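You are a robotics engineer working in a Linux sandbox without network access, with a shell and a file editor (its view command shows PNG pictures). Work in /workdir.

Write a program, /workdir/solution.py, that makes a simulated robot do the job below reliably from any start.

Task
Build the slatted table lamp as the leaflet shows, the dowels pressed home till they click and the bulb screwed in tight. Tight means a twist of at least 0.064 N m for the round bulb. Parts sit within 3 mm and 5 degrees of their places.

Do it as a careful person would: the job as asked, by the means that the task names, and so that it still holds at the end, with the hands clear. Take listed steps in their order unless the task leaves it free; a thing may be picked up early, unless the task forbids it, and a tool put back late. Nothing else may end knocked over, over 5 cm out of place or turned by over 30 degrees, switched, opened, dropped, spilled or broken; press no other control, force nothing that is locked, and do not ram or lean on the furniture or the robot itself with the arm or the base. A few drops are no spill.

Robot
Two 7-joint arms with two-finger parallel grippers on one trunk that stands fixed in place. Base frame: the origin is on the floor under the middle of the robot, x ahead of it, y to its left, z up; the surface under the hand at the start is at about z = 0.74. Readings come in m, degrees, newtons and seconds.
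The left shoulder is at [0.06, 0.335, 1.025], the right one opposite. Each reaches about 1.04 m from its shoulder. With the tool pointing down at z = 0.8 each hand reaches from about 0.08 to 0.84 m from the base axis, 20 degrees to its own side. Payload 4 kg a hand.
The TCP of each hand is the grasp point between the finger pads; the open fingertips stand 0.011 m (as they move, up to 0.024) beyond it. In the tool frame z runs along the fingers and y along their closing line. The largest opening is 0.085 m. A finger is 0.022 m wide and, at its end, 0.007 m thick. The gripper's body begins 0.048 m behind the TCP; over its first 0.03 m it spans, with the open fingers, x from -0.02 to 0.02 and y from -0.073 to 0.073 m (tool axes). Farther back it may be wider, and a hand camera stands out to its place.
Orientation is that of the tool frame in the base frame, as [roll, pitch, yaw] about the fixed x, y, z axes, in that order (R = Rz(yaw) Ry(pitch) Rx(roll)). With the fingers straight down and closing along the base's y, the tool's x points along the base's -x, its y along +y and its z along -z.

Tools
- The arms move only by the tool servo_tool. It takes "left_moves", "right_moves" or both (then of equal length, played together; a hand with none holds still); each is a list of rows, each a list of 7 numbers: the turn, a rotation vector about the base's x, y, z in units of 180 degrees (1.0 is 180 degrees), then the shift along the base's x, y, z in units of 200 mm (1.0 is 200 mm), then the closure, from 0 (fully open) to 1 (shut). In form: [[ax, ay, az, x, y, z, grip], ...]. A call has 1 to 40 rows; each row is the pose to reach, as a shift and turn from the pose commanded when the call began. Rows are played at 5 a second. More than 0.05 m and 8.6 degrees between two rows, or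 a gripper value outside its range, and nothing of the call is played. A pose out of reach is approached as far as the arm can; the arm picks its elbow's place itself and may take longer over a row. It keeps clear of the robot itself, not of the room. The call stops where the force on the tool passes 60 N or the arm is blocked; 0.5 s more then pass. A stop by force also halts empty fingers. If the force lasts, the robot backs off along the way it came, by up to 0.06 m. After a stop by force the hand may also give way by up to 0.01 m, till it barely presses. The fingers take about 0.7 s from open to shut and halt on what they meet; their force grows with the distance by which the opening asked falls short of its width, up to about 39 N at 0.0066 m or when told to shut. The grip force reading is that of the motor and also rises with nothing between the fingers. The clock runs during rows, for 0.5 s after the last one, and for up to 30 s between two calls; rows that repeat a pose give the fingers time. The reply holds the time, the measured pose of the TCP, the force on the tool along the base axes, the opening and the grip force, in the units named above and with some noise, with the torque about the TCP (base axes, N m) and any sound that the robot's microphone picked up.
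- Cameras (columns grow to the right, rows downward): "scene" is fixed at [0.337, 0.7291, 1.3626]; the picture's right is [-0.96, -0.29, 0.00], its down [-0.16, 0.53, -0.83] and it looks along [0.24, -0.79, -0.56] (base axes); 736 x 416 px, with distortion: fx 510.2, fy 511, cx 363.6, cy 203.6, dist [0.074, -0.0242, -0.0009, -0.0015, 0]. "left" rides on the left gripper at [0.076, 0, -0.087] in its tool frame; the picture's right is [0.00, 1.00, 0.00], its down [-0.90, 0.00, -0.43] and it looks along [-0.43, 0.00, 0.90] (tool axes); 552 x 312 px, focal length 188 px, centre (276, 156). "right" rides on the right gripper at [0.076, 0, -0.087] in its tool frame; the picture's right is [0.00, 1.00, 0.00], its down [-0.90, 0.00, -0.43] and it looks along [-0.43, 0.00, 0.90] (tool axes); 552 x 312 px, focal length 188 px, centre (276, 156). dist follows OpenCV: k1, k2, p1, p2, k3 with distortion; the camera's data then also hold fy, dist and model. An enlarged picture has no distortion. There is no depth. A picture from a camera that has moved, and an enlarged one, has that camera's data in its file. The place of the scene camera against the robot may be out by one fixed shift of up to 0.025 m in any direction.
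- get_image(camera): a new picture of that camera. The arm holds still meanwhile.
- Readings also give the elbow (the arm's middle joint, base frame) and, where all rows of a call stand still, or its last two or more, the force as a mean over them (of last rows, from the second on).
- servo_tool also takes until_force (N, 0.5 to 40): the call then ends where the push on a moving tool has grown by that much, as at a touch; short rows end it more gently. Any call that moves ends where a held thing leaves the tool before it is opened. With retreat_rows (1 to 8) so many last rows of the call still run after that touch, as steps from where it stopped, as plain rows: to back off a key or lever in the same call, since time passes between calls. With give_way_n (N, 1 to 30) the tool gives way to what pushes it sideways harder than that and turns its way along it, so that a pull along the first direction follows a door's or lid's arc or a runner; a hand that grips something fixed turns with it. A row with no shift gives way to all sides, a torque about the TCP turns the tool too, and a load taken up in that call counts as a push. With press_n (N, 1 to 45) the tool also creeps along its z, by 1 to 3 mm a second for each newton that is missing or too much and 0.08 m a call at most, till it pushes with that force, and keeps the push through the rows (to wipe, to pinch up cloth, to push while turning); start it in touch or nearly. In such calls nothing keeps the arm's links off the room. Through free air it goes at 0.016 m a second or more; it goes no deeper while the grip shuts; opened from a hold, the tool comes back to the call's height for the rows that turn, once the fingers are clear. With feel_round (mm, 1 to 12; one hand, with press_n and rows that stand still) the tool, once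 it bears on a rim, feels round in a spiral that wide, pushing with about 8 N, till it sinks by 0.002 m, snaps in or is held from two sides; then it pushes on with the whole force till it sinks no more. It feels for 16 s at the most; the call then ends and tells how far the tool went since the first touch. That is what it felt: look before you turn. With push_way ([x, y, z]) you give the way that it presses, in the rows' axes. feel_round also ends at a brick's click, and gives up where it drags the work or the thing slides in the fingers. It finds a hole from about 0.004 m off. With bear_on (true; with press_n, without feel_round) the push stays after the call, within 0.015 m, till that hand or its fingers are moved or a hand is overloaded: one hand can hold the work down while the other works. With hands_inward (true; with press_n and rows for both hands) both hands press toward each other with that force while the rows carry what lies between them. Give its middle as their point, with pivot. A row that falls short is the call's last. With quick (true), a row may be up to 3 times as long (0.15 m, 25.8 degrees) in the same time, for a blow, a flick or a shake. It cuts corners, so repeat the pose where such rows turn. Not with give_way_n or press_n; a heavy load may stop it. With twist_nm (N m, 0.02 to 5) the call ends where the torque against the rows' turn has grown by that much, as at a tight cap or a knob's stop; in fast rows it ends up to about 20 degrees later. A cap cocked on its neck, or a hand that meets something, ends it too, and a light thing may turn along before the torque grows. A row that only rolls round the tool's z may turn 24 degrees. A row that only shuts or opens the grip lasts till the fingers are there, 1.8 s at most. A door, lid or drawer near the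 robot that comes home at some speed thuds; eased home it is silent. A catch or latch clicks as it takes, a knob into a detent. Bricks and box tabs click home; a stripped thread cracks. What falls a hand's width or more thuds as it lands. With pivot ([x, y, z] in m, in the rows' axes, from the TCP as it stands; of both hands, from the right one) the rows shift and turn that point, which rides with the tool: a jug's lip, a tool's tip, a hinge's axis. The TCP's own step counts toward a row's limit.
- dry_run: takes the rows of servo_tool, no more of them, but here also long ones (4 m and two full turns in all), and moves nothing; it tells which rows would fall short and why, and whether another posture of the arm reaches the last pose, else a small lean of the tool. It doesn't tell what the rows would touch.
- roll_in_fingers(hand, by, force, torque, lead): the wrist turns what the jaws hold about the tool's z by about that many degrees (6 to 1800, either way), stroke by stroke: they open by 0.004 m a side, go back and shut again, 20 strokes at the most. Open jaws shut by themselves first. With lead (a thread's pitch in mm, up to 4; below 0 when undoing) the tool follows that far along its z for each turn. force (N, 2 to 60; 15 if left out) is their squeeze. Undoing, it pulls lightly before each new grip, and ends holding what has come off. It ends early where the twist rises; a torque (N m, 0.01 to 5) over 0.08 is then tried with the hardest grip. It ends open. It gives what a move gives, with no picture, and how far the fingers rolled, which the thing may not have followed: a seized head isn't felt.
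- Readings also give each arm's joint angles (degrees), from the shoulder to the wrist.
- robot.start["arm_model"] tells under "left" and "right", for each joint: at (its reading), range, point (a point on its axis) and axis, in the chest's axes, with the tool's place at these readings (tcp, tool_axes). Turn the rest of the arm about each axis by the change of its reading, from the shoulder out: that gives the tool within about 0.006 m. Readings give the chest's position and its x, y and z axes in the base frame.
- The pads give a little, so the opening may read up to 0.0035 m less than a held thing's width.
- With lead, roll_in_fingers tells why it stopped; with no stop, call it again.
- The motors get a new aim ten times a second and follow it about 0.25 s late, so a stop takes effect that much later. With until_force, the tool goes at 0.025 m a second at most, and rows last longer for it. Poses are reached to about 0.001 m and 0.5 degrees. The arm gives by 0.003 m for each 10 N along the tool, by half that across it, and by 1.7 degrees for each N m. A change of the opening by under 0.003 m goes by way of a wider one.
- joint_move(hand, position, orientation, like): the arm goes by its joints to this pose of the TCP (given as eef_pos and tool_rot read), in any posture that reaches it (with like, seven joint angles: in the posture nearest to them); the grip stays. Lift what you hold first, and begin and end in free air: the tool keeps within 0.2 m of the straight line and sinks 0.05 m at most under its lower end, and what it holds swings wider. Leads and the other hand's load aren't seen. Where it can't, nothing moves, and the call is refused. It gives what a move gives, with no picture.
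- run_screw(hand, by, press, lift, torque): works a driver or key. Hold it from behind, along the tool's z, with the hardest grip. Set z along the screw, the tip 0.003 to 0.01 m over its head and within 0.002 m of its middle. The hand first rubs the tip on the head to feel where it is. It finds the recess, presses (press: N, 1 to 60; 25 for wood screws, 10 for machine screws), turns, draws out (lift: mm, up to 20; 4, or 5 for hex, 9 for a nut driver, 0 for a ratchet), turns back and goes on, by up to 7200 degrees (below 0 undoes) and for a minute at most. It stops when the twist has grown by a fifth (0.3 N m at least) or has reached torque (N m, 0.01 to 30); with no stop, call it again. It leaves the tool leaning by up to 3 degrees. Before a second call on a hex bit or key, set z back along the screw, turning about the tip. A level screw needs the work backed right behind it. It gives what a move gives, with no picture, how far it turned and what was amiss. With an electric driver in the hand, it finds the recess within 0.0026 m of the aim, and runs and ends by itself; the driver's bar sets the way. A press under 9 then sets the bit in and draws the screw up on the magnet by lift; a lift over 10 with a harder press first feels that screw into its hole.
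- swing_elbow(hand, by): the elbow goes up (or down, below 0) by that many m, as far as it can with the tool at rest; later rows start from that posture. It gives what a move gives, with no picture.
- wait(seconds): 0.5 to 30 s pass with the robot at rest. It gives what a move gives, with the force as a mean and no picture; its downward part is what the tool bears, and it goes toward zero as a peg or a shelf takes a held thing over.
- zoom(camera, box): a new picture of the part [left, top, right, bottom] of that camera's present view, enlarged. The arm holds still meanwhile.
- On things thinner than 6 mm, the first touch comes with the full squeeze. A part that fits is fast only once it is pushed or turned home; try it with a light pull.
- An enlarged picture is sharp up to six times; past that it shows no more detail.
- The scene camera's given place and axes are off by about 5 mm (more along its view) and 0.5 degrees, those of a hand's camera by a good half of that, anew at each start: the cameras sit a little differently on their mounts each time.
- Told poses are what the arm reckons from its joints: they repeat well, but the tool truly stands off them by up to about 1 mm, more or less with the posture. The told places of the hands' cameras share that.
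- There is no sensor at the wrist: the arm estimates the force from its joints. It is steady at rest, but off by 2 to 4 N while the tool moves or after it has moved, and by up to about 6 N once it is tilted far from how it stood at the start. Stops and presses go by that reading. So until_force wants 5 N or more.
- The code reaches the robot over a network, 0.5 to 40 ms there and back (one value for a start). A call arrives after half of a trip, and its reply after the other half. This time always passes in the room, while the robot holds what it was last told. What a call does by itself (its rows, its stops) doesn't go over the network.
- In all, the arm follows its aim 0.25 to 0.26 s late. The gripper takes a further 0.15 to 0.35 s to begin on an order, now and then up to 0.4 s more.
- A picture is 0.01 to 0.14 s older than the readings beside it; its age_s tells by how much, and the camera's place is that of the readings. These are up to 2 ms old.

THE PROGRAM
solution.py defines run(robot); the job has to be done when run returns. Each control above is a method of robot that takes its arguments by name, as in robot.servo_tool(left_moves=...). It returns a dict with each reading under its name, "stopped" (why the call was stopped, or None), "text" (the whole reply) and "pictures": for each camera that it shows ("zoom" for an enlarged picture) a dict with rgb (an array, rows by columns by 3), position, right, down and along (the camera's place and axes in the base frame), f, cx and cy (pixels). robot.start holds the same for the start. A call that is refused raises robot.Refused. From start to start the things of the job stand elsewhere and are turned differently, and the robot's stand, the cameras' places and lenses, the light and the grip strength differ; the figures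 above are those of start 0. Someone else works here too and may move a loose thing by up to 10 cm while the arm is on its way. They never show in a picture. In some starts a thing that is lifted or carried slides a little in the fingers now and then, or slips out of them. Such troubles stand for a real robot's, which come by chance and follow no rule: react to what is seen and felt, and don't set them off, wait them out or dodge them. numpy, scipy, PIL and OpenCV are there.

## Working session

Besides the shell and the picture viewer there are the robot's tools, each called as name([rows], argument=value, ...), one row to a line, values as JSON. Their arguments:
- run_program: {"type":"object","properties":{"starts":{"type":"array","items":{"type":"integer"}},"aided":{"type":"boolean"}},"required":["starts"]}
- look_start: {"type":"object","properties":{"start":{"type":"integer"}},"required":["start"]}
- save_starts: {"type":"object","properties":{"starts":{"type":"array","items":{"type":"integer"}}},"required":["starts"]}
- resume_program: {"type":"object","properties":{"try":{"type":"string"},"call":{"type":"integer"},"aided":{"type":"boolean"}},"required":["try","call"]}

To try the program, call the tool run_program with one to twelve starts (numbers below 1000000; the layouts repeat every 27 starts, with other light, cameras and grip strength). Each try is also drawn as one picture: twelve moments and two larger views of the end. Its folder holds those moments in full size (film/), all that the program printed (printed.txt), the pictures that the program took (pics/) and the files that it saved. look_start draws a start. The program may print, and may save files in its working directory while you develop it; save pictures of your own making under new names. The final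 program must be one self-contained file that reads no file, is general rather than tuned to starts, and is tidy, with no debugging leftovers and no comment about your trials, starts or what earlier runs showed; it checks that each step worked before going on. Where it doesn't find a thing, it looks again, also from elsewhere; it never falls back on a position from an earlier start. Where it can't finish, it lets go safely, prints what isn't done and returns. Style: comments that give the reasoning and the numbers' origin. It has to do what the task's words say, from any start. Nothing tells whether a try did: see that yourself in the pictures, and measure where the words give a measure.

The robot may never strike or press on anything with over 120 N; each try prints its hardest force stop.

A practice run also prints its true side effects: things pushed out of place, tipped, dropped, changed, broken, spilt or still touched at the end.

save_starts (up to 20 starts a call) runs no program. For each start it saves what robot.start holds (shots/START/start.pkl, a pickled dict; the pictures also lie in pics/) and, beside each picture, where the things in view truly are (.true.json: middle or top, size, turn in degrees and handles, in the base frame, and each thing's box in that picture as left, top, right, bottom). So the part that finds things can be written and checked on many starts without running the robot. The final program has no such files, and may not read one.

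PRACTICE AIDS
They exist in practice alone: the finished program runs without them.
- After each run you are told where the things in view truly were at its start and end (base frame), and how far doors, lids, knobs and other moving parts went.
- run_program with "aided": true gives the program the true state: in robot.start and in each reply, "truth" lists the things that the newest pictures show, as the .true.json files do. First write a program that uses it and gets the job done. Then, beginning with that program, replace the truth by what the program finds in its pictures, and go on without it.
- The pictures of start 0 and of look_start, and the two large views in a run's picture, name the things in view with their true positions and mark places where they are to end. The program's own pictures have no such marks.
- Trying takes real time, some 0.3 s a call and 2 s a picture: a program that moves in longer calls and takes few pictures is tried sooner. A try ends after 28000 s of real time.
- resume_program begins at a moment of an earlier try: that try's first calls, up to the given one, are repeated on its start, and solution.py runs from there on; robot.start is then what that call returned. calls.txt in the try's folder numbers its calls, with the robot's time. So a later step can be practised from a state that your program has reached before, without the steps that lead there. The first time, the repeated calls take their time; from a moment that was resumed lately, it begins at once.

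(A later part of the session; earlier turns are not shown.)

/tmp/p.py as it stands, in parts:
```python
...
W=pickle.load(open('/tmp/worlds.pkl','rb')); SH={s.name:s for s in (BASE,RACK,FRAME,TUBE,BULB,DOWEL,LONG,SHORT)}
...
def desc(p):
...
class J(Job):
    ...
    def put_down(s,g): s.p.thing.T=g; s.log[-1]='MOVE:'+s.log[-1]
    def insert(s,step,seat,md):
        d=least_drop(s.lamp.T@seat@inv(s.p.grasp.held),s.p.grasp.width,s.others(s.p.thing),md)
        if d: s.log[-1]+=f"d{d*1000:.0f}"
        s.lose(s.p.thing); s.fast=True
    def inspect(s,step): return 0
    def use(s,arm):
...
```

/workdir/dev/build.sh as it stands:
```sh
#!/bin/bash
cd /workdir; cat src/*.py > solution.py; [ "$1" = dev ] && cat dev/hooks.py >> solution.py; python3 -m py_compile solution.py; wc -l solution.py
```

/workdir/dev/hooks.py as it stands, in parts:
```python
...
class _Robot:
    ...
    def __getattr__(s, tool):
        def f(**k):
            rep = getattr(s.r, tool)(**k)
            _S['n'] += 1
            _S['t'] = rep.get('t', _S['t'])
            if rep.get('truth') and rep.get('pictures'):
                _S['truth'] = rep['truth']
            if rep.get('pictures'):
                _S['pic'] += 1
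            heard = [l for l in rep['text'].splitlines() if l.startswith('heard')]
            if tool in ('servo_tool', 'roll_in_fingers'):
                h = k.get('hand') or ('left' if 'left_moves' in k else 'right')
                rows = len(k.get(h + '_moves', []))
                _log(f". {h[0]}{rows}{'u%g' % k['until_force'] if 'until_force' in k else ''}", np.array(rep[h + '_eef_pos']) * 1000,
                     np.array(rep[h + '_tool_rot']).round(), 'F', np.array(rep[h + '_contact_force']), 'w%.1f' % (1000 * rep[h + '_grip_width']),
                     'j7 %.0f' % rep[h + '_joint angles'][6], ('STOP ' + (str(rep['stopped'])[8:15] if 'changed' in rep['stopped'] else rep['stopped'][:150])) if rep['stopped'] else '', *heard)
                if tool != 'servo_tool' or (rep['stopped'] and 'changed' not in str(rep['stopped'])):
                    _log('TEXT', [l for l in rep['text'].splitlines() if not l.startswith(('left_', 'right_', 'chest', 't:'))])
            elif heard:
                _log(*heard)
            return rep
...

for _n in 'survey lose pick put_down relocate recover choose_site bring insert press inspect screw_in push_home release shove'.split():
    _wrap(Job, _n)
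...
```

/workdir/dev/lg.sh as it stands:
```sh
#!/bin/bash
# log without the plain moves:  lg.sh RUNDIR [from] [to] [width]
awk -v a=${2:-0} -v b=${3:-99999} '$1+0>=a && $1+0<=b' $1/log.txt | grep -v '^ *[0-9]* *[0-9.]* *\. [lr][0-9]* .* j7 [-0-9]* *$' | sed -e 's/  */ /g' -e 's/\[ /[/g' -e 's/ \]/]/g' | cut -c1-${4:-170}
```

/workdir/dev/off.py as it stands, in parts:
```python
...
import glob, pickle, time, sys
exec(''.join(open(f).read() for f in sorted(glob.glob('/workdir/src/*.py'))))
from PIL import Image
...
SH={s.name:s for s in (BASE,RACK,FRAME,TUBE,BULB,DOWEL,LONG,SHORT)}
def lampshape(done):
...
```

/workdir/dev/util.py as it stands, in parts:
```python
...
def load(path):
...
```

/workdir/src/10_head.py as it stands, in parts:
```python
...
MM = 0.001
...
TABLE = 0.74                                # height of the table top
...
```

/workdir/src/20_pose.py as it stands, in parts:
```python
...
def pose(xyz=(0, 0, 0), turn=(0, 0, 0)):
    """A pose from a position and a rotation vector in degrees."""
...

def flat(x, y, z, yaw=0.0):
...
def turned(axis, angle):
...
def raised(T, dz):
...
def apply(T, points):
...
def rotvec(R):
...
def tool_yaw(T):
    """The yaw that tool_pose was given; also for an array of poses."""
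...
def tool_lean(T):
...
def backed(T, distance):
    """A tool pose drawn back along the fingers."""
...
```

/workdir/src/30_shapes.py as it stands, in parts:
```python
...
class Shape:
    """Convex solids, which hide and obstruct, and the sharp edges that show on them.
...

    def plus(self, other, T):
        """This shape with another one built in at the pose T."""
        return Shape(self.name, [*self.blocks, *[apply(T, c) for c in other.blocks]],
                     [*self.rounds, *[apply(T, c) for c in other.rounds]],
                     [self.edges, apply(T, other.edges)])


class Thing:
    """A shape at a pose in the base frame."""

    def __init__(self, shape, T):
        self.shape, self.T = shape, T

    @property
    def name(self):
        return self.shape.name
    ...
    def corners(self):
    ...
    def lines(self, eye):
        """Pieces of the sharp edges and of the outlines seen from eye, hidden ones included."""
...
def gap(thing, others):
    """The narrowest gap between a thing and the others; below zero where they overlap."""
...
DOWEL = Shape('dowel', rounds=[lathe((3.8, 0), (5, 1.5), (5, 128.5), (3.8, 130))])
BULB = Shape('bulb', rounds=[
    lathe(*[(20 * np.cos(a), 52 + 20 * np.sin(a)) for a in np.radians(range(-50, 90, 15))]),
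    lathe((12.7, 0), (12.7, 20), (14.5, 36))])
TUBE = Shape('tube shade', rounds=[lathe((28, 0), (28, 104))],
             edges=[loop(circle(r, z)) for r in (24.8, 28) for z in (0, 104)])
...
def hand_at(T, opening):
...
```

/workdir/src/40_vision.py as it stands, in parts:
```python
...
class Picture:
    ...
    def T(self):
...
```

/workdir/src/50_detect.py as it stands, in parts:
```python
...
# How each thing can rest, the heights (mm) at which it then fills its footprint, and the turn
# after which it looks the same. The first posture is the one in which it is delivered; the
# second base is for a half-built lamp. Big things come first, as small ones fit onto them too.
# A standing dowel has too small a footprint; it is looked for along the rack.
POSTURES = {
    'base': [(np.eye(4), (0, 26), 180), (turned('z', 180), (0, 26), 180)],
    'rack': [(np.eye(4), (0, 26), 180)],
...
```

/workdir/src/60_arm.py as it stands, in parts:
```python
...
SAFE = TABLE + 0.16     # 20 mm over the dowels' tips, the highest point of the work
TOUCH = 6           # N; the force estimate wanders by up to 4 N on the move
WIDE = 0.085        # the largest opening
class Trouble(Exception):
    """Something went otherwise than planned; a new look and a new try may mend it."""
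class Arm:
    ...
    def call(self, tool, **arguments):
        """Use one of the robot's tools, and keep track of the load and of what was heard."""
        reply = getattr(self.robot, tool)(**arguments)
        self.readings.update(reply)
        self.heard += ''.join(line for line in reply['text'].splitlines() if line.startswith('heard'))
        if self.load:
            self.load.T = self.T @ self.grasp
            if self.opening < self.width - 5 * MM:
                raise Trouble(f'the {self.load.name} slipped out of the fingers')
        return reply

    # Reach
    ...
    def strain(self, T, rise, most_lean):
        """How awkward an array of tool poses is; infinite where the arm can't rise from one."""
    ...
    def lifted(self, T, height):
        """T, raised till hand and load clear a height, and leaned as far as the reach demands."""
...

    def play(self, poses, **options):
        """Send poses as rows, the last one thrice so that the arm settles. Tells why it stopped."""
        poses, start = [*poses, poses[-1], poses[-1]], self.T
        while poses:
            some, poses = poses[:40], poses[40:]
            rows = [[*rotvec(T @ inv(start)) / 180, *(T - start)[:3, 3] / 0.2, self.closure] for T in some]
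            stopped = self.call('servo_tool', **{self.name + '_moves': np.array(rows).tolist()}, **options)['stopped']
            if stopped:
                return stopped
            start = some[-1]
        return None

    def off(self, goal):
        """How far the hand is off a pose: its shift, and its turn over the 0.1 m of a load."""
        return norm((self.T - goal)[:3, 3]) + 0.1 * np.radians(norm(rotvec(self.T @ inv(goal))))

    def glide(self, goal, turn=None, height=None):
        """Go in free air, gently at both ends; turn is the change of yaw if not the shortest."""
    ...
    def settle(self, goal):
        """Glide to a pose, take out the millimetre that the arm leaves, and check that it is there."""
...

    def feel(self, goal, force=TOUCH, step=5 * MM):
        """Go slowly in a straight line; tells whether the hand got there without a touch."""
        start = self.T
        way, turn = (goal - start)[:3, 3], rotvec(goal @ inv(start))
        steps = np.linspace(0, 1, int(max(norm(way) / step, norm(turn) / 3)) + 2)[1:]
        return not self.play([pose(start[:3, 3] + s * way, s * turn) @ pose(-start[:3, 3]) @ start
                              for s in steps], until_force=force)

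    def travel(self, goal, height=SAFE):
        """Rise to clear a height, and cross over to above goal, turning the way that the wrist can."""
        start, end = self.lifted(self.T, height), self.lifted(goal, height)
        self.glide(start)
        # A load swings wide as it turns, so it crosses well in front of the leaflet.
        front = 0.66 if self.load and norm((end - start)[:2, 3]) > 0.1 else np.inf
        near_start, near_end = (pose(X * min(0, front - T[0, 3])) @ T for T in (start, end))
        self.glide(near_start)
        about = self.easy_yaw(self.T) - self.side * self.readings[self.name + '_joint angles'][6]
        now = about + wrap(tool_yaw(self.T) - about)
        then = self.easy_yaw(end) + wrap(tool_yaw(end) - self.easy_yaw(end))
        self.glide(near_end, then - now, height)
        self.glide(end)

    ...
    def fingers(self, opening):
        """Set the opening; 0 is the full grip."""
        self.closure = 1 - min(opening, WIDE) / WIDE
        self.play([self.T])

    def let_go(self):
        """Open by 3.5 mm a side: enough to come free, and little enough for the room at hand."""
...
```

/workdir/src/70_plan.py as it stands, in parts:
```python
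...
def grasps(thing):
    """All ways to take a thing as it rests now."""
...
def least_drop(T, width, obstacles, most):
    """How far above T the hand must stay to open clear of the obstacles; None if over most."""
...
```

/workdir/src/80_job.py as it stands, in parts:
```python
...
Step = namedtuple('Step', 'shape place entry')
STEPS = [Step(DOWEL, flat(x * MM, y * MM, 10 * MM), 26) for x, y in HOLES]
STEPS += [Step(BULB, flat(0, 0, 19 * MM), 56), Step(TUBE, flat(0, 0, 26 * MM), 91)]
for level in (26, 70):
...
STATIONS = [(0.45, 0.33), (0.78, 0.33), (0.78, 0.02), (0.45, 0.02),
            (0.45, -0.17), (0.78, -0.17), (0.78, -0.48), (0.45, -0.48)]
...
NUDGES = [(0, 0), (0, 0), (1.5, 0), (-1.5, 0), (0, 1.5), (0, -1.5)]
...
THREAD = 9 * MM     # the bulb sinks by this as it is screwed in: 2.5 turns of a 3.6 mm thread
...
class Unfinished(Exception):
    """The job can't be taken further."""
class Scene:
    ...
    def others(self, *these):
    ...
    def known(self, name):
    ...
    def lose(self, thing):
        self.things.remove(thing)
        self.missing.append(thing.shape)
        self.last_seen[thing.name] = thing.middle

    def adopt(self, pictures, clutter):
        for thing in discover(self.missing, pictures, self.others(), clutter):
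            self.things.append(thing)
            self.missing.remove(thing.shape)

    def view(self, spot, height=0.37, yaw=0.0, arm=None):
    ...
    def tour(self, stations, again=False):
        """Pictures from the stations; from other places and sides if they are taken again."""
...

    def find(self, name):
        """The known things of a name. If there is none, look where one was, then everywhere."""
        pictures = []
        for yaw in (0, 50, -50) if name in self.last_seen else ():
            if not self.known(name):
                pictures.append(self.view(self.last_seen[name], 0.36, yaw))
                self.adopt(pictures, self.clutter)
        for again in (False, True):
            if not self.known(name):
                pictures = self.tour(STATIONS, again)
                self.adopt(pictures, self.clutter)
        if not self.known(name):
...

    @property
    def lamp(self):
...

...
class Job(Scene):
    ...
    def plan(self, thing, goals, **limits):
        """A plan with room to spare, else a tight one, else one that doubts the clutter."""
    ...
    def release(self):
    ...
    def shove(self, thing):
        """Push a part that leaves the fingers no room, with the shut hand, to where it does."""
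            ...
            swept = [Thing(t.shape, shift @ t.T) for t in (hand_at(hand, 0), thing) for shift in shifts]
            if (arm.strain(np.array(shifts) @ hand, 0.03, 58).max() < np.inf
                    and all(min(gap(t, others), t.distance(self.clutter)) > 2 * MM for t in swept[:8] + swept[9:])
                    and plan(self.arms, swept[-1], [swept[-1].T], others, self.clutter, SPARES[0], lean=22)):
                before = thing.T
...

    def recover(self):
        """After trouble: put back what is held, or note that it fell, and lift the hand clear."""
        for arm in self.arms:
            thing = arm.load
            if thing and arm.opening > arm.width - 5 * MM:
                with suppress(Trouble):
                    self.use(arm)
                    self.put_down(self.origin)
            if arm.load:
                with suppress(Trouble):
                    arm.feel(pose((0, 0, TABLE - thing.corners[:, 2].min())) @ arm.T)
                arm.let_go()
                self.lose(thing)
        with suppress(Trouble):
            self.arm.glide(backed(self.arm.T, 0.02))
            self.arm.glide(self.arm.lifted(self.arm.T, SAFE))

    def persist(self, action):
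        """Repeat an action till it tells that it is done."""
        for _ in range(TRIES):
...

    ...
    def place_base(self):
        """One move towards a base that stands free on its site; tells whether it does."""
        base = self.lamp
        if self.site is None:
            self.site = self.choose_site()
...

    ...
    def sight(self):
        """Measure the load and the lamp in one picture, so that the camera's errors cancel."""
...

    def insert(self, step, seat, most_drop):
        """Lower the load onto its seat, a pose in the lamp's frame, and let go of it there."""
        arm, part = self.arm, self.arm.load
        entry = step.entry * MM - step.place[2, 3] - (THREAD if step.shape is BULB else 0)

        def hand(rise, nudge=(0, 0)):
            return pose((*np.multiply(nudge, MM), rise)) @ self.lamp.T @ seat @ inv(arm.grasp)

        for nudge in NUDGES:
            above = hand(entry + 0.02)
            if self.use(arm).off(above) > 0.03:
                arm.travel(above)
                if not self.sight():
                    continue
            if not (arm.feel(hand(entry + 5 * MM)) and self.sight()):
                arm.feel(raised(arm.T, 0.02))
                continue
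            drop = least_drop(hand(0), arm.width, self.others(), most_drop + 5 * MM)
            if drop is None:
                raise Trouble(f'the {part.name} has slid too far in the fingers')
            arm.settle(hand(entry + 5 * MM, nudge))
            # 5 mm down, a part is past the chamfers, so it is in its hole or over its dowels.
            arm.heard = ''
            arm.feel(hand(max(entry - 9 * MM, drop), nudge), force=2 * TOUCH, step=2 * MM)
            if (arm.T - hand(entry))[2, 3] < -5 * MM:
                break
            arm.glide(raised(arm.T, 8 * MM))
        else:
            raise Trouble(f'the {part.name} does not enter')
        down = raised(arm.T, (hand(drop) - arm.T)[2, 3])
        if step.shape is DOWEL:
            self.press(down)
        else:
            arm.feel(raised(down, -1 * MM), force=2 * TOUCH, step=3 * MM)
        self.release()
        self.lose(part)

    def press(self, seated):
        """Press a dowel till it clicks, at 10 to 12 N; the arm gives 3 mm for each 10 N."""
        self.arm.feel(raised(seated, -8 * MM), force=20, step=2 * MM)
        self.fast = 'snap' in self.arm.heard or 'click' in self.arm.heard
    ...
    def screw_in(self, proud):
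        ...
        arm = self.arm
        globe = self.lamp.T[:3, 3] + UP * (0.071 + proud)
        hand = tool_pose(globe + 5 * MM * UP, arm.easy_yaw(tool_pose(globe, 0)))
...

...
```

```bash
cd /workdir
cat > dev/ed.py <<'E'
def sub(f,a,b):
    s=open(f).read(); assert s.count(a)==1,(f,a,s.count(a)); open(f,'w').write(s.replace(a,b))
def span(f,a,b,new):
    s=open(f).read(); assert s.count(a)==1,(f,a,s.count(a)); i=s.index(a); j=s.index(b,i+1) if b else len(s); open(f,'w').write(s[:i]+new+s[j:])
HD,PO,S,V,D,A,P,J=['/workdir/src/'+n+'.py' for n in '10_head 20_pose 30_shapes 40_vision 50_detect 60_arm 70_plan 80_job'.split()]; H='/workdir/dev/hooks.py'
E
python3 - <<'E'
exec(open('dev/ed.py').read())
span(S,'    def plus(','class Thing','''    def plus(self, other, T):
        """This shape with another one built in at the pose T. Round parts have too much play
        to tell where the whole is, so they hide and obstruct but bring no lines."""
        return Shape(self.name, [*self.blocks, *[apply(T, corners) for corners in other.solids]], self.rounds,
                     [self.edges] + ([] if other.rounds else [apply(T, other.edges)]))


''')
sub(D,"'base': [(np.eye(4), (0, 26), 180), (turned('z', 180), (0, 26), 180)],","'base': [(np.eye(4), (0, 26), 180)],")
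sub(D,"""delivered; the
# second base is for a half-built lamp. Big things come first, as small ones fit onto them too.
# A standing dowel has too small a footprint; it is looked for along the rack.""","""delivered.
# Big things come first, as small ones fit onto them too. A standing dowel has too small a
# footprint; it is looked for along the rack.""")
sub(A,'''            if self.opening < self.width - 5 * MM:
                raise Trouble(f'the {self.load.name} slipped out of the fingers')
        return reply
''','''            if self.slipped:
                raise Trouble(f'the {self.load.name} slipped out of the fingers')
        return reply

    @property
    def slipped(self):
        return self.opening < self.width - 5 * MM
''')
span(A,'    def play(','    def off(','''    def play(self, poses, **options):
        """Send poses as rows, the last one thrice so that the arm settles. Tells why it stopped."""
        poses, start = [*poses, poses[-1], poses[-1]], self.T
        while poses:
            some, poses = poses[:40], poses[40:]
            rows = [[*rotvec(T @ inv(start)) / 180, *(T - start)[:3, 3] / 0.2, self.closure] for T in some]
            stopped = self.call('servo_tool', **{self.name + '_moves': np.array(rows).tolist()}, **options)['stopped']
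            if stopped and 'left the tool' in stopped and self.load:
                self.call('wait', seconds=1)
            if stopped:
                return stopped
            start = some[-1]
        return None

''')
span(A,'    def feel(','    def travel(','''    def feel(self, goal, force=TOUCH, step=5 * MM):
        """Go slowly in a straight line; tells whether the hand got there without a touch."""
        start = self.T
        way, turn = (goal - start)[:3, 3], rotvec(goal @ inv(start))
        steps = np.linspace(0, 1, int(max(norm(way) / step, norm(turn) / 3)) + 2)[1:]
        if self.play([pose(start[:3, 3] + s * way, s * turn) @ pose(-start[:3, 3]) @ start
                      for s in steps], until_force=force):
            return False
        # Held up by less than that force, the arm still aims at the goal: take the push off.
        short = (self.T - goal)[:3, 3]
        if norm(short) > 3 * MM:
            self.play([pose(short * min(1, 0.04 / norm(short))) @ self.T])
        return norm(short) <= 3 * MM

''')
sub(A,'''        self.closure = 1 - min(opening, WIDE) / WIDE
        self.play([self.T])
''','''        self.closure = 1 - min(opening, WIDE) / WIDE
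        if self.play([self.T]):         # a slip may be reported only now, which ends the call
            self.play([self.T])
''')
sub(J,"Step(BULB, flat(0, 0, 19 * MM), 56), Step(TUBE, flat(0, 0, 26 * MM), 91)","Step(BULB, flat(0, 0, 35 * MM), 56), Step(TUBE, flat(0, 0, 26 * MM), 107)")
sub(J,"UP * (0.071 + proud)","UP * (0.087 + proud)")
sub(J,"self.last_seen[thing.name] = thing.middle","self.last_seen[thing.name] = thing.T")
sub(J,'''            self.things.append(thing)
            self.missing.remove(thing.shape)
''','''            # The base looks the same turned half round, which a push won't have done to it.
            if thing.name == 'base' and thing.T[:3, 0] @ self.last_seen.get('base', thing.T)[:3, 0] < 0:
                thing.T = thing.T @ turned('z', 180)
            self.things.append(thing)
            self.missing.remove(thing.shape)
''')
span(J,'    def find(','    @property','''    def lacks(self, name):
        return any(shape.name == name for shape in self.missing)

    def seek(self, name):
        """Look for a lost thing where it was last seen, from three sides, and then everywhere."""
        pictures = []
        for yaw in (0, 50, -50) if name in self.last_seen else ():
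            if self.lacks(name):
                pictures.append(self.view(self.last_seen[name][:3, 3], 0.36, yaw))
                self.adopt(pictures, self.clutter)
        for again in (False, True):
            if self.lacks(name):
                pictures = self.tour(STATIONS, again)
                self.adopt(pictures, self.clutter)
        if self.lacks(name):
            self.adopt(pictures, self.clutter[:0])      # it may have been taken for clutter

    def find(self, name):
        """The known things of a name, of which there must be one."""
        if not self.known(name):
            self.seek(name)
        if not self.known(name):
            raise Unfinished(f'no {name} was found')
        return self.known(name)

''')
span(J,'    def recover(','    def persist(','''    def recover(self):
        """After trouble: put back what is held, or note that it fell, and lift the hand clear."""
        for arm in self.arms:
            thing = arm.load
            if thing and not arm.slipped:
                with suppress(Trouble):
                    self.use(arm)
                    self.put_down(self.origin)
            if arm.load and not arm.slipped:
                with suppress(Trouble):
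                    arm.feel(raised(arm.T, TABLE - thing.corners[:, 2].min()))
            if arm.load:
                arm.let_go()
                self.lose(thing)
        with suppress(Trouble):
            self.arm.glide(backed(self.arm.T, 0.02))
            self.arm.glide(self.arm.lifted(self.arm.T, SAFE))

''')
sub(J,'''        base = self.lamp
        if self.site is None:''','''        for name in {shape.name for shape in self.missing} & self.last_seen.keys():
            self.seek(name)
        base = self.lamp
        if self.site is None:''')
span(J,'    def insert(','    def inspect(','''    def insert(self, step, seat, most_drop):
        """Lower the load onto its seat, a pose in the lamp's frame, and let go of it there."""
        arm, part = self.arm, self.arm.load
        entry = step.entry * MM - step.place[2, 3] - (THREAD if step.shape is BULB else 0)

        def hand(rise, nudge=(0, 0)):
            return pose((*np.multiply(nudge, MM), rise)) @ self.lamp.T @ seat @ inv(arm.grasp)

        for nudge in NUDGES:
            # Over its hole, a dowel's tip is taken for the hole's rim; so it is seen 15 mm aside.
            above = hand(entry + 0.02)
            aside = above[:2, 1] * np.sign(above[:2, 1] @ (self.lamp.T - above)[:2, 3]) * 15 * (step.shape is DOWEL)
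            if self.use(arm).off(above) > 0.035:
                arm.travel(hand(entry + 0.02, aside))
                if not self.sight():
                    continue
            if not (arm.feel(hand(entry + 6 * MM, aside)) and self.sight()):
                arm.glide(raised(arm.T, 0.02))
                continue
            drop = least_drop(hand(0), arm.width, self.others(), most_drop + 5 * MM)
            if drop is None:
                raise Trouble(f'the {part.name} has slid too far in the fingers')
            arm.settle(hand(entry + 5 * MM, nudge))
            # 5 mm down, a part is past the chamfers, so it is in its hole or over its dowels.
            arm.heard = ''
            arm.feel(hand(max(entry - 9 * MM, drop), nudge), force=2 * TOUCH, step=2 * MM)
            if (arm.T - hand(entry))[2, 3] < -5 * MM:
                down = raised(arm.T, (hand(drop) - arm.T)[2, 3])
                if step.shape is not DOWEL:
                    arm.feel(raised(down, -1 * MM), force=2 * TOUCH, step=3 * MM)
                    break
                if self.press(down) or (arm.T - down)[2, 3] < 5 * MM:
                    break
            arm.glide(raised(arm.T, (hand(entry + 8 * MM) - arm.T)[2, 3]))
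        else:
            raise Trouble(f'the {part.name} does not enter')
        self.release()
        self.lose(part)

    def press(self, seated):
        """Press a dowel till it clicks, at 10 to 12 N; the arm gives 3 mm for each 10 N."""
        self.arm.feel(raised(seated, -8 * MM), force=20, step=2 * MM)
        self.fast = 'snap' in self.arm.heard or 'click' in self.arm.heard
        return self.fast

''')
sub(H,"'survey lose","'survey seek lose")
sub(H,"str(rep['stopped'])[8:15]","str(rep['stopped'])[11:17]")
E
bash dev/build.sh dev; cat > /tmp/t.py <<'E'
exec(open('/tmp/p.py').read().split('for s in (range')[0])
j=J(R); j.log=[]; W37=W[37][0]; j.things=[Thing(SH[n],T) for n,T in W37 if n in('rack',) or abs(T[0,3]-0.72)<0.001]; j.clutter=W[37][1]; j.missing=[]
t=j.things[0]; print(t.name,t.middle); j.shove(t); print(t.middle)
for kw in ({},{'lean':22}):
    p=j.plan(t,[t.T],**kw); print(desc(p),p.grasp.hand[:3,3],p.grasp.cost)
j.things.append(Thing(lampshape(11),flat(.44,.04,.74))); 
for i,g in enumerate(grasps(t)):
    h=hand_at(t.T@g.hand,g.width+.014)
    if gap(h,j.things)>0.003 and norm(tool_lean(h.T))<25: print(g.hand[:3,3],tool_lean(h.T).round(),round(tool_yaw(h.T)),g.cost,least_drop(flat(.44,.04,.74)@STEPS[11].place@inv(g.held),g.width,j.things[-1:],0.06))
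E
python3 /tmp/t.py
```

```text
1659 solution.py
long slat [0.72  0.268 0.751]
[0.7214 0.308  0.751 ]Traceback (most recent call last):
  File "/tmp/t.py", line 5, in <module>
    p=j.plan(t,[t.T],**kw); print(desc(p),p.grasp.hand[:3,3],p.grasp.cost)
                                  ~~~~^^^
  File "<string>", line 5, in desc
AttributeError: 'NoneType' object has no attribute 'thing'
```

```bash
cd /workdir && sed -i 's/p=j.plan(t,\[t.T\],\*\*kw); print(desc(p),p.grasp.hand\[:3,3\],p.grasp.cost)/p=j.plan(t,[t.T],**kw); print(p and (desc(p),p.grasp.hand[:3,3],p.grasp.cost))/' /tmp/t.py; cat >> /tmp/t.py <<'E'
t.T=pose((0.0002,0.006,0))@t.T
for kw in ({},{'lean':22}):
    p=j.plan(t,[t.T],**kw); print(p and (desc(p),p.grasp.hand[:3,3],p.grasp.cost))
E
python3 /tmp/t.py
```

```text
long slat [0.72  0.268 0.751]
[0.7214 0.308  0.751 ]
None
None
('llo0/0', array([ 0.068 , -0.    ,  0.0282]), np.float64(1.5))
('llo0/0', array([ 0.068 , -0.    ,  0.0282]), np.float64(1.5))
```

```bash
cd /workdir && python3 - <<'E'
exec(open('dev/ed.py').read())
sub(J,"""            if (arm.strain(np.array(shifts) @ hand""","""            pushed = swept[-2]      # a little short of the end, in case the part lags
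            if (arm.strain(np.array(shifts) @ hand""")
sub(J,"plan(self.arms, swept[-1], [swept[-1].T]","plan(self.arms, pushed, [pushed.T]")
E
python3 /tmp/p.py 37 32 33; bash dev/build.sh dev
```

```text
37 12 [0.44 0.04] MOVE:rsh0/0 MOVE:lba10/10T ldo10/10 ldo10/10 ldo10/10 ldo10/10 rbu0/0 ltu0/0 llo0/0d38 llo0/0d38 rsh0/0d35 rsh0/0d35 llo0/0d18 SHOVE llo0/0d18 rsh0/0 rsh0/0 rfr0/0
32 3 [ 0.54 -0.02] MOVE:rsh0/0 MOVE:rba0/0 ldo10/10 ldo10/10 ldo10/10 ldo10/10 lbu0/0 ltu0/0 llo0/0d38 llo0/0d38 rsh0/0d35 rsh0/0d35 llo0/0d18 llo13/10 rsh0/0 rsh0/0 rfr0/0
33 3 [ 0.48 -0.02] MOVE:llo0/0 MOVE:rba0/0 ldo10/10 ldo10/10 ldo10/10 ldo10/10 lbu0/0 rtu10/10 llo0/0d38 llo8/0d59 rsh0/0d35 rsh0/0d35 llo0/0d18 llo0/0d18 rsh0/0 rsh0/0 rfr13/10
1660 solution.py
```

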